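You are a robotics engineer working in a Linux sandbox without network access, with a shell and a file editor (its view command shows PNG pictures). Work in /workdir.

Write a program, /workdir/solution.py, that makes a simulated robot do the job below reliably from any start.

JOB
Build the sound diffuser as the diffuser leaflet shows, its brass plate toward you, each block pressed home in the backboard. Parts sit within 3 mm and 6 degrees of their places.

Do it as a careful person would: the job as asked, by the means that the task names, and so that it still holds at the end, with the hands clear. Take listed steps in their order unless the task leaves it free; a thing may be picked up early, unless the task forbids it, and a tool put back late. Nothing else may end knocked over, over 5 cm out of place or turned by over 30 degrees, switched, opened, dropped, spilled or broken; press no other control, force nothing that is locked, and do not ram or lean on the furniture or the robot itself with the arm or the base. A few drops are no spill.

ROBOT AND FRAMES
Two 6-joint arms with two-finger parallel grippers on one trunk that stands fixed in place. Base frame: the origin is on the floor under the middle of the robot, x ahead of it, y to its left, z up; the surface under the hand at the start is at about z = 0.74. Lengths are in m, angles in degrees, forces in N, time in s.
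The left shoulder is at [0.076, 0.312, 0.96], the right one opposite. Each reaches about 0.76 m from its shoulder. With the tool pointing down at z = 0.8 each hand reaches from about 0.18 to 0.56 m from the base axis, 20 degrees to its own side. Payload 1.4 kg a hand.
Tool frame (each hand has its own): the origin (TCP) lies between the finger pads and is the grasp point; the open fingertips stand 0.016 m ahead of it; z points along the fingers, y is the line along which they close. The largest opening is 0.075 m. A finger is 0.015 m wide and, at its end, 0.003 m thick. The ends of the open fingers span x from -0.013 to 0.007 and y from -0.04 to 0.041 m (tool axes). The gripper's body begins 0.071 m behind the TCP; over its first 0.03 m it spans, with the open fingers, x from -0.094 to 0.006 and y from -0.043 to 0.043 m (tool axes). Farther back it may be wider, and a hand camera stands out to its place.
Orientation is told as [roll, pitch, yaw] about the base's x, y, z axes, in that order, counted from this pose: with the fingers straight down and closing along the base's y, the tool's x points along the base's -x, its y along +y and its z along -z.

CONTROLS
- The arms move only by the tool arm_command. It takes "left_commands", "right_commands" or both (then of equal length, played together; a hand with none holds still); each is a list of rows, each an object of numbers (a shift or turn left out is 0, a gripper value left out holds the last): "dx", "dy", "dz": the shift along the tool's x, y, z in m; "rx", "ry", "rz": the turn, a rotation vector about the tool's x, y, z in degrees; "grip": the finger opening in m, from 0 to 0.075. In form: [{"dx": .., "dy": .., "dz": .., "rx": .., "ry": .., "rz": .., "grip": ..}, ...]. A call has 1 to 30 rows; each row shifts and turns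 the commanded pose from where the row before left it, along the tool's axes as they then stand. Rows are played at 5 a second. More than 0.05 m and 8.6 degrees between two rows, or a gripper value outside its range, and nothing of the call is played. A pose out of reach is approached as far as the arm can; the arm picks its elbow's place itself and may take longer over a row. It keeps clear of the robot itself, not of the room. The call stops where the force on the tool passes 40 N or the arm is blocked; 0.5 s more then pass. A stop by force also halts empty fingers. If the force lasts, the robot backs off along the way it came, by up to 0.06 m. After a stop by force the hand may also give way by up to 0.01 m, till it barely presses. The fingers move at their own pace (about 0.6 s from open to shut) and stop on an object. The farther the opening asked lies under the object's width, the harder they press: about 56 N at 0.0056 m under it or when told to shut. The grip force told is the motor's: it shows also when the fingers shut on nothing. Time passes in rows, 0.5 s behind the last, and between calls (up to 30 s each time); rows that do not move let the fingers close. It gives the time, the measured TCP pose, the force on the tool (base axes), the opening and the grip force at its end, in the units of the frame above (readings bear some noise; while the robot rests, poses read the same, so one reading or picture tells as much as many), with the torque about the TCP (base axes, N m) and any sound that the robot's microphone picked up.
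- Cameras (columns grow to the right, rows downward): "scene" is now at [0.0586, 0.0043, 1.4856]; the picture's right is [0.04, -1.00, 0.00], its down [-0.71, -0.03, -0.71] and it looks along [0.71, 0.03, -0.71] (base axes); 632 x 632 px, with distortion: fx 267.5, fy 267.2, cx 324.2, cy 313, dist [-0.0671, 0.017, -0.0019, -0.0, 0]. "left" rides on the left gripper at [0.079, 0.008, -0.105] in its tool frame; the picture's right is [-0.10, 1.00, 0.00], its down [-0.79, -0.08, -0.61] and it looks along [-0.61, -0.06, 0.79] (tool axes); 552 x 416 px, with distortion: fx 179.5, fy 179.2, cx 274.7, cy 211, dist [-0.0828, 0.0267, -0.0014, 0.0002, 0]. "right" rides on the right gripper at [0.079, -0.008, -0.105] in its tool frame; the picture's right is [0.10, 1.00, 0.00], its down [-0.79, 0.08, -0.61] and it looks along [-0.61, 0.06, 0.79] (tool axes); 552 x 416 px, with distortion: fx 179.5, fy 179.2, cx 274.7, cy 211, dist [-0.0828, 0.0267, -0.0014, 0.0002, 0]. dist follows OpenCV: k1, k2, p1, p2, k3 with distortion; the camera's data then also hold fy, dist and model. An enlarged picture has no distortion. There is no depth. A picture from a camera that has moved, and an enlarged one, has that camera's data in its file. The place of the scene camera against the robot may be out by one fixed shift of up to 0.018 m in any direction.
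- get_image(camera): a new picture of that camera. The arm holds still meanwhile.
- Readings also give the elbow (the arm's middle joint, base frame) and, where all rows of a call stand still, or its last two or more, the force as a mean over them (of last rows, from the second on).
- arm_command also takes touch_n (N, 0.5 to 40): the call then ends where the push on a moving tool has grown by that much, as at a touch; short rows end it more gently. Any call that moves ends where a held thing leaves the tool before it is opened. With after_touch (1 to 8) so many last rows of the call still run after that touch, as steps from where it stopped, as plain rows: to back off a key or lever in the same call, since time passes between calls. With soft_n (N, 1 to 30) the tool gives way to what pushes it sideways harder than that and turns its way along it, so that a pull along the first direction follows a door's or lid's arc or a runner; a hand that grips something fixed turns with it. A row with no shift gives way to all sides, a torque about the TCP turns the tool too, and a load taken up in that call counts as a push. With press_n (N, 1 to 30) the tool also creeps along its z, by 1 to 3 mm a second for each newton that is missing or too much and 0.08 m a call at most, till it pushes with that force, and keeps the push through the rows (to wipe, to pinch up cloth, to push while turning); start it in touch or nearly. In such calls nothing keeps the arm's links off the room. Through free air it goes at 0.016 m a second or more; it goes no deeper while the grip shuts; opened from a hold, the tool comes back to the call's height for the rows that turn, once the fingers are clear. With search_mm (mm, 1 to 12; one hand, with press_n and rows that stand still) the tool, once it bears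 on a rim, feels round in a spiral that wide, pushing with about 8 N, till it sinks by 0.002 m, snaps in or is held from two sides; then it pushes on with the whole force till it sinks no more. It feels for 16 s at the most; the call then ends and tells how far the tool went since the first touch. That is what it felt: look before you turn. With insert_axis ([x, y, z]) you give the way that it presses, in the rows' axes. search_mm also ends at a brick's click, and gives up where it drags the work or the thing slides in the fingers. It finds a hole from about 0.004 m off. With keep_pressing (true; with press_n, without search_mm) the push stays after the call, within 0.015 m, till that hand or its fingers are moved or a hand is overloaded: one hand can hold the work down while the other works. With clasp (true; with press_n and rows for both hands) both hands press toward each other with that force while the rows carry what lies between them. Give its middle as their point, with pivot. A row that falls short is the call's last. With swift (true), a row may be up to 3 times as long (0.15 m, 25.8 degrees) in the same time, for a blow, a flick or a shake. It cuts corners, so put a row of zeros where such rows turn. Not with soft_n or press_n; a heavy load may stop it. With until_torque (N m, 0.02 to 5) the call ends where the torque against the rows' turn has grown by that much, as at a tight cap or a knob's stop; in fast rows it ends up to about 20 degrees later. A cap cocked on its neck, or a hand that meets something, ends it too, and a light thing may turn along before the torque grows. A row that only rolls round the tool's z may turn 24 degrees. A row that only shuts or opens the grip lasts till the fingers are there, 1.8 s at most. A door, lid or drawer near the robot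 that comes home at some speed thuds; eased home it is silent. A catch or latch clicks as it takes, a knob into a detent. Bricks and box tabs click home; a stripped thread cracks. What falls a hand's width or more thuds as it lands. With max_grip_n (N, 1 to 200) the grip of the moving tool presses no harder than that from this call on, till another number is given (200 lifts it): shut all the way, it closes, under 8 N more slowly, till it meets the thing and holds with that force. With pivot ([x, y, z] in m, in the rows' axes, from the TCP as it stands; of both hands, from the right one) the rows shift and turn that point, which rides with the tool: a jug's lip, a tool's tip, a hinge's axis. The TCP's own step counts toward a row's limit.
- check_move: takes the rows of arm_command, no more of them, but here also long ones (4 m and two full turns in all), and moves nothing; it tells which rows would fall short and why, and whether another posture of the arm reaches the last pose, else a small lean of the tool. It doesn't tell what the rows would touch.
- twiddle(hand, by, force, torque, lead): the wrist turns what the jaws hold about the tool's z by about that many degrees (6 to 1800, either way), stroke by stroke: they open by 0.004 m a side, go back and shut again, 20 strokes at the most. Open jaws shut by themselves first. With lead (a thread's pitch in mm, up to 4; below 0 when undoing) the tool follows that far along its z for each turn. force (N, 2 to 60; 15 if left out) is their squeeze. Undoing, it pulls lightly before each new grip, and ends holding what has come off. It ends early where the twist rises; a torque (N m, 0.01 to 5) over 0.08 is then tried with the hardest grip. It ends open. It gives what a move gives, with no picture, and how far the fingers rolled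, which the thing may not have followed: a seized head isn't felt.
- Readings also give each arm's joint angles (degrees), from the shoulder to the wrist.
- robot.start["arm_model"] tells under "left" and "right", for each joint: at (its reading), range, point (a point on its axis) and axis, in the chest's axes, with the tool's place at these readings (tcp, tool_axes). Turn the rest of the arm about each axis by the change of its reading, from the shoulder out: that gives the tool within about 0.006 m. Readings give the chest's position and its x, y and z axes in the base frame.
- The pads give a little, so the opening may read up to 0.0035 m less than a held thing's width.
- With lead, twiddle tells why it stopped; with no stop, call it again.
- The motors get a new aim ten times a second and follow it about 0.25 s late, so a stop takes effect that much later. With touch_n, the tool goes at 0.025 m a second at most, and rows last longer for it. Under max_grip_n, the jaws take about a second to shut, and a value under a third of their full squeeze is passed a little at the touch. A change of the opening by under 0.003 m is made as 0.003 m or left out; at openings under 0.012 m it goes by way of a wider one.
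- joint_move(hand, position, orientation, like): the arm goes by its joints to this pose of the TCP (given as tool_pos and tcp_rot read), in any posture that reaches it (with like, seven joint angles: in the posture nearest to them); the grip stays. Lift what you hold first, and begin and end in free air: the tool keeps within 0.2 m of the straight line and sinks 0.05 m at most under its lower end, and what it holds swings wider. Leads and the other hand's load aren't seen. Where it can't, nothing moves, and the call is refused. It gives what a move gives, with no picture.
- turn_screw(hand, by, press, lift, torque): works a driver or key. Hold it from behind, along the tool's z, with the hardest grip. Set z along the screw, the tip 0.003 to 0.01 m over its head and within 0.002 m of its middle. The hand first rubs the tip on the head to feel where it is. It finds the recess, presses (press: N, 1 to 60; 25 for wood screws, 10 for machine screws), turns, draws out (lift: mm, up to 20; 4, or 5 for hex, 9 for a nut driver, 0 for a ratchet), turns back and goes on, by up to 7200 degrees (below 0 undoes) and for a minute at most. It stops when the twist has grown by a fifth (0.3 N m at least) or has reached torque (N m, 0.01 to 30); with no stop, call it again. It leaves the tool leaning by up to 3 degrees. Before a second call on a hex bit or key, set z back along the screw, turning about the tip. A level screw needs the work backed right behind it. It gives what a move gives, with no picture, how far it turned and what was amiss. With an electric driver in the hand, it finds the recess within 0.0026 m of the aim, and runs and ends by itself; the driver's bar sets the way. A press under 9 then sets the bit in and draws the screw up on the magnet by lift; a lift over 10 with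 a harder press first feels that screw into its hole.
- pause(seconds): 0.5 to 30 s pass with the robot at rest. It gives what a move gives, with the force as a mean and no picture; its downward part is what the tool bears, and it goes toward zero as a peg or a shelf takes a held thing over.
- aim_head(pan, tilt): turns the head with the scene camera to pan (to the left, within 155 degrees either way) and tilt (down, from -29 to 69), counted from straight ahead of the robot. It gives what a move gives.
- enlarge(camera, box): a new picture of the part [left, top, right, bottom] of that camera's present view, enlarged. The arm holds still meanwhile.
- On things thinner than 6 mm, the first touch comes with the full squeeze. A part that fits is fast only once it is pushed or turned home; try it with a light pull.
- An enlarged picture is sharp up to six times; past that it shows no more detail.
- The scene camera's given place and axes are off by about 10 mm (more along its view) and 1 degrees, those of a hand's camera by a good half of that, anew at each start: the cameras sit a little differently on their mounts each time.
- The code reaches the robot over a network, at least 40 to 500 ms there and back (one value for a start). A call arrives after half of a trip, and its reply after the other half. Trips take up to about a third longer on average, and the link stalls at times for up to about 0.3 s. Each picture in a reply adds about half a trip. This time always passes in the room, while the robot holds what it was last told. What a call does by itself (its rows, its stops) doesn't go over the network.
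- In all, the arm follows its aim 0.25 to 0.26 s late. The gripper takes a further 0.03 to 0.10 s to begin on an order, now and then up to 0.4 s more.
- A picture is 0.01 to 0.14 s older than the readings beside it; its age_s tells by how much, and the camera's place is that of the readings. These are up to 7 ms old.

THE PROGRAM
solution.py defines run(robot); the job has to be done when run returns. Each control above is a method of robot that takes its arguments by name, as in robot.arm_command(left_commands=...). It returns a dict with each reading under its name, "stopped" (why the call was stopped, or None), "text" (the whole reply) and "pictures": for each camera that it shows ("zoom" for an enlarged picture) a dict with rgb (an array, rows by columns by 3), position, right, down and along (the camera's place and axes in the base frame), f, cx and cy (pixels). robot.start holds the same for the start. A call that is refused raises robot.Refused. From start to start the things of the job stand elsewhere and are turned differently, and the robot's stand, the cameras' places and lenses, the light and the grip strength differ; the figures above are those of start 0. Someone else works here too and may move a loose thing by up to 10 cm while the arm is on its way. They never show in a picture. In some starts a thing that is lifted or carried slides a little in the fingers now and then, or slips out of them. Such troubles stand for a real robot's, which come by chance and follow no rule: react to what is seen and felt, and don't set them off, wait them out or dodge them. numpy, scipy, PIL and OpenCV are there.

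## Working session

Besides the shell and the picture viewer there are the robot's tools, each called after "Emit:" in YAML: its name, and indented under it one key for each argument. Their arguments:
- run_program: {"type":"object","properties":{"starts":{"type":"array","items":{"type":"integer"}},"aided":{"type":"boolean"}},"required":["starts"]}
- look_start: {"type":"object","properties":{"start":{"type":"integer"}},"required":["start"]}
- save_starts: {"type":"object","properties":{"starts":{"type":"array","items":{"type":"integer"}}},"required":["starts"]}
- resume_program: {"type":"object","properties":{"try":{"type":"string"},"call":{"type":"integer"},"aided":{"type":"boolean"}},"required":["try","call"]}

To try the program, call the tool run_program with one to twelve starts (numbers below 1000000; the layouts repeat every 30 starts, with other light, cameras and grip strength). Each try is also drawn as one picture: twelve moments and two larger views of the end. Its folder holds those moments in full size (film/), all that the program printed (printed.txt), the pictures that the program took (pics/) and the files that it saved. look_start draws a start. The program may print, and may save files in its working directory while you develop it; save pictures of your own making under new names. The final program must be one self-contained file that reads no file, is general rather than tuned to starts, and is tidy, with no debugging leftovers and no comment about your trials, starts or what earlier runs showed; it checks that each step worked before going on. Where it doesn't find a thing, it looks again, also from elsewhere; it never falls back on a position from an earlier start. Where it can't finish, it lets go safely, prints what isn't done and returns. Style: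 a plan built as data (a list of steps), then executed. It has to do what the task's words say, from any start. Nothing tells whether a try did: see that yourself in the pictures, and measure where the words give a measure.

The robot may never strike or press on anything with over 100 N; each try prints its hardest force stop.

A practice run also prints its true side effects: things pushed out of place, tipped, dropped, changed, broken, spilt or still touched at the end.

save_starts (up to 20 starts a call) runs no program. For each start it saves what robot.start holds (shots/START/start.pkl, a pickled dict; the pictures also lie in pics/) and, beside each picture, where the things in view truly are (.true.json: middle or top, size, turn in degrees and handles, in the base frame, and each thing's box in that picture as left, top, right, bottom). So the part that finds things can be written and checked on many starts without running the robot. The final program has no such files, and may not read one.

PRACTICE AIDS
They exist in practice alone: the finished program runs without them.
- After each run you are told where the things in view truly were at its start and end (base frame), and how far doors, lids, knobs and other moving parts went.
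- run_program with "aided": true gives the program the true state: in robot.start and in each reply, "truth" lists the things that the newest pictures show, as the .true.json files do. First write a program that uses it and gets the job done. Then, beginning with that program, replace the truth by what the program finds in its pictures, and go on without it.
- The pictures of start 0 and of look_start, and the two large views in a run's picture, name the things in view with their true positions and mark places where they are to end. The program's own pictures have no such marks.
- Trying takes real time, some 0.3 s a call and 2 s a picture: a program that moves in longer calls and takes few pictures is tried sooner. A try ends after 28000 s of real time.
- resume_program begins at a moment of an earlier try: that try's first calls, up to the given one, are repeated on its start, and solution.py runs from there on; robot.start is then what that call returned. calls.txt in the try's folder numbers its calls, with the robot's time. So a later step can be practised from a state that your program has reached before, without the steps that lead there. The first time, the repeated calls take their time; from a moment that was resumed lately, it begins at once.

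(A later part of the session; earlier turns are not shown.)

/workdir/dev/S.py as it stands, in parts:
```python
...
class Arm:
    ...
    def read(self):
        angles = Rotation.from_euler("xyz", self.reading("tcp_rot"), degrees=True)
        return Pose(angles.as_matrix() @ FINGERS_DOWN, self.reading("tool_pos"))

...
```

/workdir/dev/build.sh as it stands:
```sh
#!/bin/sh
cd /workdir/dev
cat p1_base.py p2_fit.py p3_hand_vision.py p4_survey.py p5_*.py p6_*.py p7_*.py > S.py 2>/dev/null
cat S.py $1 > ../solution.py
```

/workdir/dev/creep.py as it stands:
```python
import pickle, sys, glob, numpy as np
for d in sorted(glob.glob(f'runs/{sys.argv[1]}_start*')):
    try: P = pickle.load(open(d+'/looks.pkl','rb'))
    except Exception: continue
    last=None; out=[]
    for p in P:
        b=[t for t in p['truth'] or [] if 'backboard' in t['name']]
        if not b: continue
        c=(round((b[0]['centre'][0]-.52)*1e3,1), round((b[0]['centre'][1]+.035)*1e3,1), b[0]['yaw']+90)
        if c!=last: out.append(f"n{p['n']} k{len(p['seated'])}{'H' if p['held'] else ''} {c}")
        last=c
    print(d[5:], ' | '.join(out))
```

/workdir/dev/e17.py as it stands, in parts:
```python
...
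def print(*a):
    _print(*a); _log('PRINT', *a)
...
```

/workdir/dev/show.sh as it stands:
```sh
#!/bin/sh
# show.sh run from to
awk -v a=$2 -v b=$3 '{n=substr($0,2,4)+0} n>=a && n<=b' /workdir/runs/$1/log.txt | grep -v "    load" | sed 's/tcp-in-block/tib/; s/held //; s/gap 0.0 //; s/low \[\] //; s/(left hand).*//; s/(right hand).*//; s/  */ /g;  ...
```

```bash
cd /workdir; dev/show.sh 036_start69 23 33 200; dev/show.sh 036_start69 40 51 200; cat > dev/land.py <<'E'
import re, glob, sys, numpy as np
rows=[]
num=r'\[\s*([-\d.]+)\s+([-\d.]+)\s+([-\d.]+)\s*\]'
for f in sorted(sum((glob.glob(f'runs/{r}_start*/log.txt') for r in sys.argv[1:]), [])):
    L=open(f).read().split('\n'); k=0
    for i,l in enumerate(L):
        if 'snap' in l and '!!' in l: k+=1
        m=re.search('held off '+num,l)
        if ' move ' in l and m and ' look ' in L[i-1]:
            a=re.search('held off '+num,L[i-1])
            if not a: continue
            a=np.array(a.groups(),float); b=np.array(m.groups(),float)
            if 8<a[2]<22.1 and b[2]<a[2]+1 and b[2]<12.5:
                stir=' push 6 ' in L[i+1]
                c=re.search('held off '+num,L[i+1]); c=np.array(c.groups(),float) if c else b
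                rows.append((k,*a,*b,stir,*c))
A=np.array(rows); print(len(A))
for lo,hi in ((-9,-3),(-3,-2),(-2,-1.3),(-1.3,-0.6),(-0.6,0),(0,0.7),(0.7,1.5),(1.5,9)):
    for name,col in (('before',1),('after',4)):
        m=(A[:,col]>=lo)&(A[:,col]<hi)
        if m.any(): print(f'{name} x {lo}..{hi}: n {m.sum()} stir {A[m,7].mean():.2f} still out {(A[m,10]>7.5).mean():.2f} dx {(A[m,4]-A[m,1]).mean():.1f}', end='   | ')
    print()
for k in range(14):
    m=A[:,0]==k; print(k, m.sum(), 'before', A[m,1].mean().round(1), 'after', A[m,4].mean().round(1), '+-', A[m,4].std().round(1), 'stir', A[m,7].mean().round(2), 'out', (A[m,10]>7.5).mean().round(2))
E
python3 dev/land.py 030 032 033 036
```

```text
[23 35.1] grip 0.0 0.0391 52.1 F [-0.2 -0.5 2.6]
[23 35.1] lower
[24 36.5] move left 1 to [600.3 156.5 841. ] miss [6.1 -2. 6.4] F [-0.2 -1.5 -0.4] gap 0.0391 off [55.5 92.3 52.1] rot [-0.6 -1.6 -4.6] tib [-5.9 -0. 23.5]
[25 38.8] move left 2 to [552.3 19. 827.5] miss [-2.3 -1.1 0.7] F [-3.1 3.1 -0.8] gap 0.0391 off [-2.4 -1.2 32.7] rot [-0.2 0.1 -0.6] tib [-5.9 -0. 23.5]
[26 38.8] look left 0.3s sup 0.94 n 235 err [-0.8 6.9 0.1] [0.1 -0.2 -0.1] off [-2.9 -1.2 31.4] rot [-0.1 0.1 -0.8] tib [-5.2 0.1 23.7]
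[27 40.6] move left 1 to [551.6 19.1 812.7] miss [0.5 1.5 0.5] F [0.6 -1.2 1.4] gap 0.0391 off [-0.8 1.4 17.6] rot [-0. -0.2 0.1] tib [-5.2 0.1 23.7]
[28 40.6] look left 0.3s sup 0.95 n 237 err [-2.1 5.9 0.6] [0.1 -0.1 -0.2] off [-1.9 -0.9 18.3] rot [-0. -0.1 -0.3] tib [-4.8 0.2 23.5]
[29 42.5] move left 1 to [552.1 19.2 799.5] miss [0.9 0. 5.4] F [-1.2 0.1 3.8] gap 0.0391 off [-0.2 0.1 9.4] rot [0.1 -0.5 0.1] tib [-4.8 0.2 23.5]
[30 47.2] push 6 [0. 0. -3.] F [-0.6 0.5 3.3] T [-0.4 0.5 -0.3] off [-4.4 0.4 0.7] rot [0.1 0.2 0.1] tib [-4.8 0.2 23.5]
[31 47.2] look left 0.3s sup 0.94 n 233 err [1.4 5.3 1.6] [0. -0.4 -0.4] off [-0.6 -0.2 2.1] rot [-0. 0.2 -0.2] tib [-4.4 0.3 23.4]
[31 47.2] press
[32 50.8] !! arm_command ['heard: snap'] 
[32 50.8] push 4 [0.4 -0.2 -4. ] F [-0.9 0.3 8. ] T [0. 1.6 0.4] off [-1.1 -0.4 -0.1] rot [-0.1 0.1 -0.2] tib [-4.4 0.3 23.4]
[33 51.9] push 1 [0. 0. 0.] F [-0.2 0.3 0.7] T [-0.4 2. 0.3] off [-0.2 -0.7 2.4] rot [-0.2 -0.2 -0.2] tib [-4.4 0.3 23.4]
[40 60.9] move left 1 to [443.4 231.8 786. ] miss [-2.3 -1.3 -0.8] F [-0.2 0.3 0.3] gap 0.0521 
[41 62.4] grip 0.0 0.0391 51.7 F [-0.4 -1.4 2.2]
[41 62.4] lower
[42 63.4] move left 1 to [442.2 230.5 799.7] miss [1.7 -0.3 0.6] F [0.2 -1.2 -1.2] gap 0.0391 off [-22.8 169.2 4.7] rot [-0.2 -0.5 -3.6] tib [-6.1 0. 23.6]
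[43 67.3] move left 7 to [510.5 -65.2 827.6] miss [0.5 -1.7 0.8] F [-2.6 2.6 -0.4] gap 0.0391 off [0.6 -1.7 32.8] rot [-0.1 -0.4 -0.2] tib [-6.1 0. 23.6]
[44 67.3] look left 0.3s sup 0.87 n 332 err [2.1 8.3 -1.6] [0.1 0. -0.4] off [2.7 -0.3 31.2] rot [0. -0.1 -0.7] tib [-5.3 0.2 24.1]
[45 69.0] move left 1 to [510. -65. 813.1] miss [0.9 1.2 -0.2] F [0.8 0.5 0.2] gap 0.0391 off [-0.4 1.3 16.8] rot [0.1 0.1 0.1] tib [-5.3 0.2 24.1]
[46 69.0] look left 0.3s sup 0.82 n 373 err [1.8 8.5 -1.2] [0.1 -0.1 -0.5] off [-0.1 1.6 17.6] rot [-0.1 0.1 -0. ] tib [-4.9 0.1 23.9]
[47 71.0] move left 1 to [510.4 -65.1 799.9] miss [1.1 0.9 5.8] F [-0.7 0.6 2.1] gap 0.0391 off [-0.2 0.8 9.8] rot [-0.1 -0.2 -0.1] tib [-4.9 0.1 23.9]
[48 75.7] push 6 [0. 0. -3.] F [-0.9 0.8 3.6] T [-0.6 -0.5 0. ] off [-1.7 2.1 0.8] rot [0.1 0.2 -0.1] tib [-4.9 0.1 23.9]
[49 75.7] look left 0.3s sup 0.78 n 383 err [2.4 6.6 -0.1] [0.1 -0.2 -0.4] off [-0.3 -0.1 1.7] rot [-0.3 0.1 0. ] tib [-5. 0.1 24.3]
[49 75.7] press
[50 79.3] !! arm_command ['heard: snap'] 
[50 79.3] push 4 [0.4 -0.3 -4. ] F [-1.7 2.2 4.5] T [-0.2 0.3 -0.9] off [-0.5 0.3 -0.6] rot [-0.4 0.1 0. ] tib [-5. 0.1 24.3]
[51 80.3] push 1 [0. 0. 0.] F [-1.9 1.3 1.2] T [0.3 -0.1 0.2] off [0.3 0.2 1.9] rot [-0.4 -0.3 0.2] tib [-5. 0.1 24.3]
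621
before x -9..-3: n 4 stir 0.25 still out 0.00 dx 2.0   | after x -9..-3: n 1 stir 0.00 still out 1.00 dx -1.4   | 
before x -3..-2: n 37 stir 0.41 still out 0.11 dx 1.8   | after x -3..-2: n 23 stir 0.17 still out 0.04 dx -2.1   | 
before x -2..-1.3: n 39 stir 0.36 still out 0.03 dx 1.0   | after x -2..-1.3: n 70 stir 0.34 still out 0.04 dx -1.6   | 
before x -1.3..-0.6: n 79 stir 0.29 still out 0.03 dx 0.4   | after x -1.3..-0.6: n 171 stir 0.40 still out 0.00 dx -0.8   | 
before x -0.6..0: n 129 stir 0.47 still out 0.02 dx -0.3   | after x -0.6..0: n 193 stir 0.48 still out 0.02 dx -0.3   | 
before x 0..0.7: n 139 stir 0.57 still out 0.04 dx -0.8   | after x 0..0.7: n 117 stir 0.68 still out 0.02 dx 0.2   | 
before x 0.7..1.5: n 163 stir 0.60 still out 0.03 dx -1.4   | after x 0.7..1.5: n 33 stir 0.91 still out 0.15 dx 0.7   | 
before x 1.5..9: n 31 stir 0.61 still out 0.03 dx -1.9   | after x 1.5..9: n 13 stir 0.92 still out 0.31 dx 2.1   | 
0 47 before -1.5 after -0.7 +- 0.7 stir 0.34 out 0.06
1 44 before -0.8 after -0.5 +- 0.7 stir 0.52 out 0.02
2 45 before -0.1 after -0.1 +- 0.8 stir 0.76 out 0.04
3 43 before -0.2 after -0.6 +- 0.6 stir 0.35 out 0.0
4 43 before 0.3 after -0.6 +- 0.8 stir 0.63 out 0.02
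5 48 before 0.5 after -1.0 +- 1.1 stir 0.52 out 0.1
6 44 before -0.0 after -0.5 +- 0.9 stir 0.43 out 0.02
7 45 before 0.2 after -0.8 +- 0.8 stir 0.67 out 0.04
8 43 before 0.6 after -0.2 +- 0.5 stir 0.44 out 0.0
9 43 before -0.1 after -1.3 +- 0.7 stir 0.49 out 0.0
10 43 before -0.7 after -0.2 +- 0.6 stir 0.23 out 0.02
11 45 before 0.4 after -0.5 +- 0.9 stir 0.42 out 0.04
12 44 before 0.0 after -0.0 +- 1.0 stir 0.59 out 0.02
13 44 before 0.9 after -0.4 +- 0.8 stir 0.59 out 0.02
```

```bash
cd /workdir/dev; cat > x4.py <<'E'

STIR = np.array([[-3, 0, -5], [0, 3, -5], [3, 0, -5], [0, -3, -5], [-3, 0, -5], [3, 0, -5], [0, 0, -3.0]])
_as = assembly
def assembly(job):
    steps = _as(job)
    return steps[:5] + steps[-2:]
E
cat tail.py x4.py > e18.py; ./build.sh e18.py
```

```text
(no output)
```

Emit:
run_program:
  starts: [18,4,5,9,69,63]
  aided: true

```text
start 18: the program ran to its end; ended at 216 s after 123 calls; force stops 0; side effects: none; picture: runs/037_start18/film.png
truly, at the start (base frame, m): short block middle [0.45, 0.22, 0.768], turned -93.0 degrees; tall block middle [0.61, -0.29, 0.793], turned -93.0 degrees; medium block middle [0.53, -0.215, 0.781], turned -91.0 degrees; tall block middle [0.51, 0.295, 0.793], turned -90.0 degrees; short block middle [0.45, -0.215, 0.768], turned -89.0 degrees; medium block middle [0.45, 0.145, 0.781], turned -83.0 degrees; extra tall block middle [0.53, 0.22, 0.806], turned -86.0 degrees; short block middle [0.53, 0.145, 0.768], turned -88.0 degrees; extra tall block middle [0.51, -0.365, 0.806], turned -83.0 degrees; tall block middle [0.45, -0.29, 0.793], turned -94.0 degrees; short block middle [0.61, 0.145, 0.768], turned -95.0 degrees; extra tall block middle [0.61, 0.22, 0.806], turned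 -88.0 degrees; medium block middle [0.61, -0.215, 0.781], turned -96.0 degrees; tall block middle [0.53, -0.29, 0.793], turned -97.0 degrees; diffuser backboard middle [0.52, -0.035, 0.761], turned -90.0 degrees; diffuser tray middle [0.56, -0.035, 0.751], turned -90.0 degrees
truly, at the end (base frame, m): short block middle [0.559, 0.009, 0.779], turned -89.0 degrees; tall block middle [0.61, -0.29, 0.793], turned -93.0 degrees; medium block middle [0.53, -0.215, 0.781], turned -91.0 degrees; tall block middle [0.51, 0.295, 0.793], turned -90.0 degrees; short block middle [0.476, -0.118, 0.779], turned -89.0 degrees; medium block middle [0.45, 0.145, 0.781], turned -83.0 degrees; extra tall block middle [0.53, 0.22, 0.806], turned -86.0 degrees; short block middle [0.474, 0.05, 0.779], turned -89.0 degrees; extra tall block middle [0.51, -0.365, 0.806], turned -83.0 degrees; tall block middle [0.45, -0.29, 0.793], turned -94.0 degrees; short block middle [0.518, -0.076, 0.779], turned -89.0 degrees; extra tall block middle [0.61, 0.22, 0.806], turned -88.0 degrees; medium block middle [0.56, -0.075, 0.791], turned -89.0 degrees; tall block middle [0.53, -0.29, 0.793], turned -96.0 degrees; reel deck zero button middle [0.258, 0.625, 0.894], slid to -0.0 (shut 0.0, open 0.002); reel deck stop button middle [0.216, 0.625, 0.894], slid to -0.0 (shut 0.0, open 0.002)
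truly, parts that move: reel deck stop button slides from 0 (shut) to 2 (open) mm: -0 at the start, -0 to -0 on the way, -0 at the end; reel deck zero button slides from 0 (shut) to 2 (open) mm: -0 at the start, -0 to -0 on the way, -0 at the end
Seat the short block of row 2, column 4: the short block is not where it was
The diffuser is built.

start 4: the program ran to its end; ended at 196 s after 115 calls; force stops 0; side effects: none; picture: runs/037_start4/film.png
truly, at the start (base frame, m): short block middle [0.45, 0.22, 0.768], turned -93.0 degrees; tall block middle [0.61, -0.29, 0.793], turned -93.0 degrees; medium block middle [0.53, -0.215, 0.781], turned -91.0 degrees; tall block middle [0.51, 0.295, 0.793], turned -90.0 degrees; short block middle [0.45, -0.215, 0.768], turned -89.0 degrees; medium block middle [0.45, 0.145, 0.781], turned -83.0 degrees; extra tall block middle [0.53, 0.22, 0.806], turned -86.0 degrees; short block middle [0.53, 0.145, 0.768], turned -88.0 degrees; extra tall block middle [0.51, -0.365, 0.806], turned -83.0 degrees; tall block middle [0.45, -0.29, 0.793], turned -94.0 degrees; short block middle [0.61, 0.145, 0.768], turned -95.0 degrees; extra tall block middle [0.61, 0.22, 0.806], turned -88.0 degrees; medium block middle [0.61, -0.215, 0.781], turned -96.0 degrees; tall block middle [0.53, -0.29, 0.793], turned -97.0 degrees; reel deck zero button middle [0.258, 0.625, 0.894], slid to -0.0 (shut 0.0, open 0.002); reel deck stop button middle [0.216, 0.625, 0.894], slid to -0.0 (shut 0.0, open 0.002)
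truly, at the end (base frame, m): short block middle [0.519, -0.077, 0.779], turned -90.0 degrees; tall block middle [0.61, -0.29, 0.793], turned -93.0 degrees; medium block middle [0.53, -0.215, 0.781], turned -91.0 degrees; tall block middle [0.51, 0.295, 0.793], turned -90.0 degrees; short block middle [0.477, -0.119, 0.779], turned -90.0 degrees; medium block middle [0.45, 0.145, 0.781], turned -83.0 degrees; extra tall block middle [0.53, 0.22, 0.806], turned -86.0 degrees; short block middle [0.561, 0.007, 0.779], turned -90.0 degrees; extra tall block middle [0.51, -0.365, 0.806], turned -83.0 degrees; tall block middle [0.45, -0.29, 0.793], turned -94.0 degrees; short block middle [0.477, 0.049, 0.779], turned -90.0 degrees; extra tall block middle [0.61, 0.22, 0.806], turned -88.0 degrees; medium block middle [0.561, -0.077, 0.791], turned -90.0 degrees; tall block middle [0.53, -0.29, 0.793], turned -97.0 degrees; reel deck zero button middle [0.258, 0.625, 0.894], slid to -0.0 (shut 0.0, open 0.002); reel deck stop button middle [0.216, 0.625, 0.894], slid to -0.0 (shut 0.0, open 0.002)
truly, parts that move: reel deck zero button slides from 0 (shut) to 2 (open) mm: -0 at the start, -0 to -0 on the way, -0 at the end; reel deck stop button slides from 0 (shut) to 2 (open) mm: -0 at the start, -0 to -0 on the way, -0 at the end
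The diffuser is built.

start 5: the program ran to its end; ended at 189 s after 113 calls; force stops 0; side effects: none; picture: runs/037_start5/film.png
truly, at the start (base frame, m): short block middle [0.45, 0.22, 0.768], turned -93.0 degrees; tall block middle [0.61, -0.29, 0.793], turned -93.0 degrees; medium block middle [0.53, -0.215, 0.781], turned -91.0 degrees; tall block middle [0.51, 0.295, 0.793], turned -90.0 degrees; short block middle [0.45, -0.215, 0.768], turned -89.0 degrees; medium block middle [0.45, 0.145, 0.781], turned -83.0 degrees; extra tall block middle [0.53, 0.22, 0.806], turned -86.0 degrees; short block middle [0.53, 0.145, 0.768], turned -88.0 degrees; extra tall block middle [0.51, -0.365, 0.806], turned -83.0 degrees; tall block middle [0.45, -0.29, 0.793], turned -94.0 degrees; short block middle [0.61, 0.145, 0.768], turned -95.0 degrees; extra tall block middle [0.61, 0.22, 0.806], turned -88.0 degrees; medium block middle [0.61, -0.215, 0.781], turned -96.0 degrees; tall block middle [0.53, -0.29, 0.793], turned -97.0 degrees; diffuser backboard middle [0.52, -0.035, 0.761], turned -90.0 degrees; diffuser tray middle [0.56, -0.035, 0.751], turned -90.0 degrees
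truly, at the end (base frame, m): short block middle [0.477, 0.049, 0.779], turned -90.0 degrees; tall block middle [0.61, -0.29, 0.793], turned -93.0 degrees; medium block middle [0.53, -0.215, 0.781], turned -91.0 degrees; tall block middle [0.51, 0.295, 0.793], turned -90.0 degrees; short block middle [0.478, -0.119, 0.779], turned -90.0 degrees; medium block middle [0.45, 0.145, 0.781], turned -83.0 degrees; extra tall block middle [0.53, 0.22, 0.806], turned -86.0 degrees; short block middle [0.519, -0.077, 0.779], turned -89.0 degrees; extra tall block middle [0.51, -0.365, 0.806], turned -83.0 degrees; tall block middle [0.45, -0.29, 0.793], turned -94.0 degrees; short block middle [0.561, 0.007, 0.779], turned -89.0 degrees; extra tall block middle [0.61, 0.22, 0.806], turned -89.0 degrees; medium block middle [0.561, -0.077, 0.791], turned -90.0 degrees; tall block middle [0.53, -0.29, 0.793], turned -97.0 degrees; reel deck zero button middle [0.258, 0.625, 0.894], slid to -0.0 (shut 0.0, open 0.002); reel deck stop button middle [0.216, 0.625, 0.894], slid to -0.0 (shut 0.0, open 0.002)
truly, parts that move: reel deck zero button slides from 0 (shut) to 2 (open) mm: -0 at the start, -0 to -0 on the way, -0 at the end; reel deck stop button slides from 0 (shut) to 2 (open) mm: -0 at the start, -0 to -0 on the way, -0 at the end
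The diffuser is built.

start 9: the program ran to its end; ended at 191 s after 111 calls; force stops 0; side effects: none; picture: runs/037_start9/film.png
truly, at the start (base frame, m): short block middle [0.45, 0.22, 0.768], turned -93.0 degrees; tall block middle [0.61, -0.29, 0.793], turned -93.0 degrees; medium block middle [0.53, -0.215, 0.781], turned -91.0 degrees; tall block middle [0.51, 0.295, 0.793], turned -90.0 degrees; short block middle [0.45, -0.215, 0.768], turned -89.0 degrees; medium block middle [0.45, 0.145, 0.781], turned -83.0 degrees; extra tall block middle [0.53, 0.22, 0.806], turned -86.0 degrees; short block middle [0.53, 0.145, 0.768], turned -88.0 degrees; extra tall block middle [0.51, -0.365, 0.806], turned -83.0 degrees; tall block middle [0.45, -0.29, 0.793], turned -94.0 degrees; short block middle [0.61, 0.145, 0.768], turned -95.0 degrees; extra tall block middle [0.61, 0.22, 0.806], turned -88.0 degrees; medium block middle [0.61, -0.215, 0.781], turned -96.0 degrees; tall block middle [0.53, -0.29, 0.793], turned -97.0 degrees; reel deck zero button middle [0.258, 0.625, 0.894], slid to -0.0 (shut 0.0, open 0.002); reel deck stop button middle [0.216, 0.625, 0.894], slid to -0.0 (shut 0.0, open 0.002)
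truly, at the end (base frame, m): short block middle [0.518, -0.077, 0.779], turned -89.0 degrees; tall block middle [0.61, -0.29, 0.793], turned -93.0 degrees; medium block middle [0.53, -0.215, 0.781], turned -91.0 degrees; tall block middle [0.51, 0.295, 0.793], turned -90.0 degrees; short block middle [0.477, -0.119, 0.779], turned -90.0 degrees; medium block middle [0.45, 0.145, 0.781], turned -83.0 degrees; extra tall block middle [0.53, 0.22, 0.806], turned -86.0 degrees; short block middle [0.475, 0.049, 0.779], turned -90.0 degrees; extra tall block middle [0.51, -0.365, 0.806], turned -83.0 degrees; tall block middle [0.45, -0.29, 0.793], turned -94.0 degrees; short block middle [0.56, 0.008, 0.779], turned -90.0 degrees; extra tall block middle [0.61, 0.22, 0.806], turned -88.0 degrees; medium block middle [0.56, -0.076, 0.791], turned -89.0 degrees; tall block middle [0.53, -0.29, 0.793], turned -97.0 degrees; reel deck zero button middle [0.258, 0.625, 0.894], slid to -0.0 (shut 0.0, open 0.002); reel deck stop button middle [0.216, 0.625, 0.894], slid to -0.0 (shut 0.0, open 0.002)
truly, parts that move: reel deck zero button slides from 0 (shut) to 2 (open) mm: -0 at the start, -0 to -0 on the way, -0 at the end; reel deck stop button slides from 0 (shut) to 2 (open) mm: -0 at the start, -0 to -0 on the way, -0 at the end
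The diffuser is built.

start 69: the program ran to its end; ended at 160 s after 114 calls; force stops 0; side effects: none; picture: runs/037_start69/film.png
truly, at the start (base frame, m): short block middle [0.45, 0.22, 0.768], turned -93.0 degrees; tall block middle [0.61, -0.29, 0.793], turned -93.0 degrees; medium block middle [0.53, -0.215, 0.781], turned -91.0 degrees; tall block middle [0.51, 0.295, 0.793], turned -90.0 degrees; short block middle [0.45, -0.215, 0.768], turned -89.0 degrees; medium block middle [0.45, 0.145, 0.781], turned -83.0 degrees; extra tall block middle [0.53, 0.22, 0.806], turned -86.0 degrees; short block middle [0.53, 0.145, 0.768], turned -88.0 degrees; extra tall block middle [0.51, -0.365, 0.806], turned -83.0 degrees; tall block middle [0.45, -0.29, 0.793], turned -94.0 degrees; short block middle [0.61, 0.145, 0.768], turned -95.0 degrees; extra tall block middle [0.61, 0.22, 0.806], turned -88.0 degrees; medium block middle [0.61, -0.215, 0.781], turned -96.0 degrees; tall block middle [0.53, -0.29, 0.793], turned -97.0 degrees; diffuser backboard middle [0.52, -0.035, 0.761], turned -90.0 degrees; diffuser tray middle [0.56, -0.035, 0.751], turned -90.0 degrees
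truly, at the end (base frame, m): short block middle [0.477, 0.049, 0.779], turned -90.0 degrees; tall block middle [0.61, -0.29, 0.793], turned -93.0 degrees; medium block middle [0.53, -0.215, 0.781], turned -91.0 degrees; tall block middle [0.51, 0.295, 0.793], turned -90.0 degrees; short block middle [0.476, -0.119, 0.779], turned -90.0 degrees; medium block middle [0.45, 0.145, 0.781], turned -83.0 degrees; extra tall block middle [0.53, 0.22, 0.806], turned -86.0 degrees; short block middle [0.518, -0.077, 0.779], turned -89.0 degrees; extra tall block middle [0.51, -0.365, 0.806], turned -83.0 degrees; tall block middle [0.45, -0.29, 0.793], turned -94.0 degrees; short block middle [0.561, 0.007, 0.779], turned -90.0 degrees; extra tall block middle [0.61, 0.22, 0.806], turned -88.0 degrees; medium block middle [0.56, -0.077, 0.791], turned -90.0 degrees; tall block middle [0.53, -0.29, 0.793], turned -97.0 degrees
The diffuser is built.

start 63: the program ran to its end; ended at 207 s after 138 calls; force stops 0; side effects: none; picture: runs/037_start63/film.png
truly, at the start (base frame, m): short block middle [0.45, 0.22, 0.768], turned -93.0 degrees; tall block middle [0.61, -0.29, 0.793], turned -93.0 degrees; medium block middle [0.53, -0.215, 0.781], turned -91.0 degrees; tall block middle [0.51, 0.295, 0.793], turned -90.0 degrees; short block middle [0.45, -0.215, 0.768], turned -89.0 degrees; medium block middle [0.45, 0.145, 0.781], turned -83.0 degrees; extra tall block middle [0.53, 0.22, 0.806], turned -86.0 degrees; short block middle [0.53, 0.145, 0.768], turned -88.0 degrees; extra tall block middle [0.51, -0.365, 0.806], turned -83.0 degrees; tall block middle [0.45, -0.29, 0.793], turned -94.0 degrees; short block middle [0.61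, 0.145, 0.768], turned -95.0 degrees; extra tall block middle [0.61, 0.22, 0.806], turned -88.0 degrees; medium block middle [0.61, -0.215, 0.781], turned -96.0 degrees; tall block middle [0.53, -0.29, 0.793], turned -97.0 degrees; reel deck zero button middle [0.258, 0.625, 0.894], slid to -0.0 (shut 0.0, open 0.002); reel deck stop button middle [0.216, 0.625, 0.894], slid to -0.0 (shut 0.0, open 0.002)
truly, at the end (base frame, m): short block middle [0.519, -0.077, 0.779], turned -89.0 degrees; tall block middle [0.61, -0.29, 0.793], turned -93.0 degrees; medium block middle [0.53, -0.215, 0.781], turned -91.0 degrees; tall block middle [0.51, 0.295, 0.793], turned -90.0 degrees; short block middle [0.478, -0.119, 0.779], turned -90.0 degrees; medium block middle [0.45, 0.145, 0.781], turned -83.0 degrees; extra tall block middle [0.53, 0.22, 0.806], turned -86.0 degrees; short block middle [0.477, 0.049, 0.779], turned -90.0 degrees; extra tall block middle [0.51, -0.365, 0.806], turned -83.0 degrees; tall block middle [0.366, -0.454, 0.783], turned -90.0 degrees; short block middle [0.561, 0.007, 0.779], turned -90.0 degrees; extra tall block middle [0.61, 0.22, 0.806], turned -88.0 degrees; medium block middle [0.561, -0.077, 0.791], turned -90.0 degrees; tall block middle [0.53, -0.29, 0.793], turned -97.0 degrees; reel deck zero button middle [0.258, 0.625, 0.894], slid to -0.0 (shut 0.0, open 0.002); reel deck stop button middle [0.216, 0.625, 0.894], slid to -0.0 (shut 0.0, open 0.002)
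truly, parts that move: reel deck zero button slides from 0 (shut) to 2 (open) mm: -0 at the start, -0 to -0 on the way, -0 at the end; reel deck stop button slides from 0 (shut) to 2 (open) mm: -0 at the start, -0 to -0 on the way, -0 at the end
Seat the short block of row 3, column 5: the short block is not where it was
The diffuser is built.
```

```bash
cd /workdir; python3 dev/creep.py 037; sed -i "s/stir=' push 6 ' in L\[i+1\]/stir=' push 6 ' in L[i+1] or ' push 7 ' in L[i+1]/" dev/land.py; python3 dev/land.py 037 2>/dev/null | tail -14 | head -6
```

```text
037_start18 n11 k0 (0.0, 0.0, 0.0) | n31 k0H (-2.0, 1.0, 0.0) | n78 k2H (-3.0, 1.0, 1.0)
037_start4 n11 k0 (0.0, 0.0, 0.0) | n31 k0H (-1.0, 0.0, 0.0)
037_start5 n11 k0 (0.0, 0.0, 0.0) | n67 k2H (-1.0, 0.0, 0.0)
037_start63 n11 k0 (0.0, 0.0, 0.0) | n65 k2H (-1.0, 0.0, 0.0)
037_start69 n11 k0 (0.0, 0.0, 0.0) | n86 k3H (-1.0, 0.0, 0.0)
037_start9 n11 k0 (0.0, 0.0, 0.0) | n31 k0H (-1.0, 0.0, 0.0) | n66 k2H (-2.0, 0.0, 0.0)
0 6 before -1.2 after -0.4 +- 0.5 stir 0.5 out 0.0
1 6 before -1.0 after -1.0 +- 0.4 stir 0.17 out 0.0
2 6 before -0.0 after -0.3 +- 0.4 stir 1.0 out 0.0
3 6 before -0.3 after -0.5 +- 0.4 stir 0.33 out 0.0
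4 6 before 0.1 after -0.5 +- 0.7 stir 0.33 out 0.0
5 0 before nan after nan +- nan stir nan out nan
```

```bash
cd /workdir; n=$(grep "PRINT.*ended far" runs/036_start64/log.txt | sed -E 's/^\[ *([0-9]+).*/\1/'); dev/show.sh 036_start64 $((n-22)) $((n+22)) 175 | grep -v survey | sed -E 's/ err \[[^]]*\] \[[^]]*\]//; s/ tib.*//'
```

```text
[279 418.8] move left 1 to [552.1 -43.7 918.1] miss [-1.5 -0.3 -4.5] F [0. 0.2 -0.2] gap 0.0393 off [-2.6 2. 50.5] rot [0.3 0.2 -0.2]
[280 418.8] look left 0.2s sup 0.90 n 293 off [-3.7 0.9 49.2] rot [0.4 0.1 -0.6]
[281 420.7] move left 1 to [549.5 -45.2 929.1] miss [1.3 -1.3 4.8] F [-2.3 2.9 -2.3] gap 0.0393 off [-1.6 -1.2 70.8] rot [-0.1 -0.4 -0.6]
[282 421.9] move left 1 to [552.2 -43.7 918.1] miss [-2.4 -1.4 -3.5] F [3.4 -1.7 -0.5] gap 0.0393 off [-3.7 0.8 51.4] rot [0.3 0.3 -0.2]
[283 421.9] look left 0.2s sup 0.89 n 296 off [-2.6 -0.2 51.5] rot [0. 0. -0.2]
[284 423.8] move left 1 to [552.3 -43.7 905.1] miss [-0.4 -1.8 0.8] F [3.6 -2. -1.2] gap 0.0393 off [-1.2 -0. 42.8] rot [0. 0. 0.]
[285 423.8] look left 0.2s sup 0.88 n 306 off [0.3 -0.5 43.9] rot [-0.2 -0.1 -0. ]
[286 425.7] move left 1 to [553.3 -46.7 893. ] miss [-0.7 -1.3 -1. ] F [3.5 -1.8 -0.5] gap 0.0393 off [-0.4 -3. 29.1] rot [-0.3 -0.2 0. ]
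[287 425.7] look left 0.2s sup 0.88 n 333 off [1. -1.2 26.1] rot [-0.3 0. -0. ]
[288 429.0] move left 1 to [553.4 -46.8 879.9] miss [0.8 -0. 0.1] F [0. -0.2 0.2] gap 0.0393 off [1.2 -1.5 17.1] rot [-0.2 -0.2 0.1]
[289 429.0] look left 0.2s sup 0.87 n 352 off [3.4 -1.4 20.6] rot [-0.2 -0.5 0.2]
[290 431.6] move left 1 to [556.1 -46.5 890.8] miss [2.3 1.3 13.6] F [-0.3 0.2 -1.6] gap 0.0393 off [7.2 -0.3 41.7] rot [-0.4 -1.5 0.4]
[291 433.8] move left 1 to [552.2 -45.6 879.8] miss [0.3 -1. -3.2] F [0.1 -0.9 0.4] gap 0.0393 off [-0.8 -0.6 13.8] rot [0.2 -0.1 0.1]
[292 433.8] look left 0.2s sup 0.86 n 345 off [1.3 1.6 13.4] rot [0.6 -0.2 0.1]
[293 436.3] move left 1 to [554.8 -44.8 890.8] miss [1.7 -0.7 11.8] F [-0.9 0.4 -2.7] gap 0.0393 off [4.3 -0.3 39.8] rot [-0.2 -1. 0.2]
[294 438.6] move left 1 to [552.4 -45.5 879.9] miss [0.4 -0.8 -7.7] F [1.5 -1.4 0.8] gap 0.0393 off [-1.1 -0.5 9.3] rot [0.2 0.1 0.2]
[295 438.6] look left 0.2s sup 0.86 n 352 off [0.1 -0.4 9.2] rot [-0.1 0.1 0.2]
[296 440.8] move left 1 to [552.3 -45.6 866.9] miss [0.9 -0.2 1.7] F [2.1 -2.3 -1.9] gap 0.0393 off [-0.3 -0.3 5.7] rot [-0.1 -0.1 0.1]
[297 440.8] look left 0.2s sup 0.86 n 359 off [0.2 -0.5 4.3] rot [-0.1 0. 0.1]
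[297 440.8] press
[298 445.3] !! arm_command ['heard: snap'] 
[298 445.3] push 4 [0.4 -0.3 -4. ] F [-2.4 1.2 2.2] T [-3. -4.4 -1.2] off [-3.5 -0.3 -5.5] rot [-0.1 0.7 0.3]
[299 446.4] push 1 [0. 0. 0.] F [-3.4 3. -0.7] T [-3.3 -2.6 -1.3] off [-2. 0.9 -2.8] rot [-0.1 0.4 0.5]
[300 447.4] grip 0.052 0.0524 0.2 F [-0.3 -0.1 0.4]
[300 447.4] choose ('extra tall', (1, 1)) 0.2s left ('e', 603, 210, 762, 2) yaw 2 slant 35 z [0.57, 0.02, -0.82]
[300 447.4] pick
[301 448.8] PRINT Seat the extra tall block of row 2, column 2: the left hand ended far from where it was sent
[301 448.8] regroup
[302 453.0] move left 6 to [300. 400. 1000.] miss [-1.3 0.1 0.6] F [0. -0.9 -0.6] gap 0.0524 
[303 453.0] search_by_hand
[303 453.0] choose ('extra tall', (1, 1)) 0.2s left ('e', 603, 210, 762, 2) yaw 2 slant 50 z [0.77, 0.03, -0.64]
[303 453.0] pick
[304 456.7] move left 4 to [597.6 209.5 909.7] miss [-0.7 -1.9 -0.4] F [-2.5 1.3 -0.6] gap 0.0524 
[305 456.7] look left 0.1s sup 0.97 n 57 
[306 458.6] move left 1 to [597.5 209.5 887.7] miss [-0.4 0.8 -2.1] F [1.4 -0.2 1.8] gap 0.0524 
[307 458.6] look left 0.1s sup 0.96 n 68 
[308 460.6] move left 1 to [597.5 209.5 853. ] miss [0. -0.1 0.4] F [0.5 -0.3 0.7] gap 0.0524 
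[309 462.1] grip 0.0 0.0393 55.6 F [-0.7 -0.3 4.1]
[309 462.1] lower
[310 463.4] move left 1 to [598.5 209.4 867.5] miss [2.3 -0.5 0.5] F [-0.5 -0.9 -2.6] gap 0.0393 off [53.7 169.2 4.5] rot [-0. -0.3 1.6]
[311 467.1] move left 4 to [508.6 -3.6 989.2] miss [0.7 -3.5 2.2] F [-1.3 3.2 -1.9] gap 0.0393 off [1.6 -3.6 127.9] rot [-0. -0.6 -0.4]
[312 467.1] look left 0.2s sup 0.92 n 124 off [1.5 -2.8 125.5] rot [0. -0.2 -0.8]
[313 468.6] move left 1 to [508.4 -2.9 970. ] miss [-0.1 1.5 -1. ] F [1.5 -1. -0.3] gap 0.0393 off [-1.5 2.5 104. ] rot [0.2 0.2 0. ]
[314 468.6] look left 0.2s sup 0.91 n 179 off [-2.3 -0.6 103.5] rot [-0.1 -0.1 -0.4]
[315 471.9] move left 1 to [508.6 -2.9 956.7] miss [0.4 -1.6 -0.3] F [-0.5 -0.6 -0.1] gap 0.0393 off [-0.2 -1.6 91.8] rot [-0.3 -0.3 -0.2]
[316 471.9] look left 0.2s sup 0.91 n 192 off [1.2 -2.7 95.3] rot [-0.4 -0.6 -0.2]
[317 473.5] move left 1 to [510.5 -4.1 944.6] miss [-0.8 -2.8 -0.4] F [0.3 -0.7 -0.3] gap 0.0393 off [-0.3 -3.3 79.6] rot [0. 0.1 -0.2]
[318 473.5] look left 0.2s sup 0.89 n 218 off [1.5 -3. 79.6] rot [-0.2 -0.3 -0.3]
[319 475.6] move left 1 to [510.5 -4.1 931.6] miss [1. 0.4 1.9] F [-0.9 -0.4 -0.3] gap 0.0393 off [1.9 -0.3 68.9] rot [-0. -0.1 -0.1]
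[320 475.6] look left 0.2s sup 0.88 n 245 off [0.8 -2.8 70.1] rot [-0. 0. -0.3]
[321 477.3] move left 1 to [510.2 -4.7 919.6] miss [-0.1 -2. -0.4] F [-0.9 -0.6 -0.3] gap 0.0393 off [-0.3 -3. 54.6] rot [0.2 0.2 -0.1]
[322 477.3] look left 0.2s sup 0.88 n 260 off [2.2 -2.2 54.8] rot [0.1 -0. -0.1]
[323 479.4] move left 1 to [510.1 -4.7 906.6] miss [0.8 -1. 1.8] F [-0.3 0. 0.2] gap 0.0393 off [1.4 -2.3 43.8] rot [-0. -0.3 -0.1]
```

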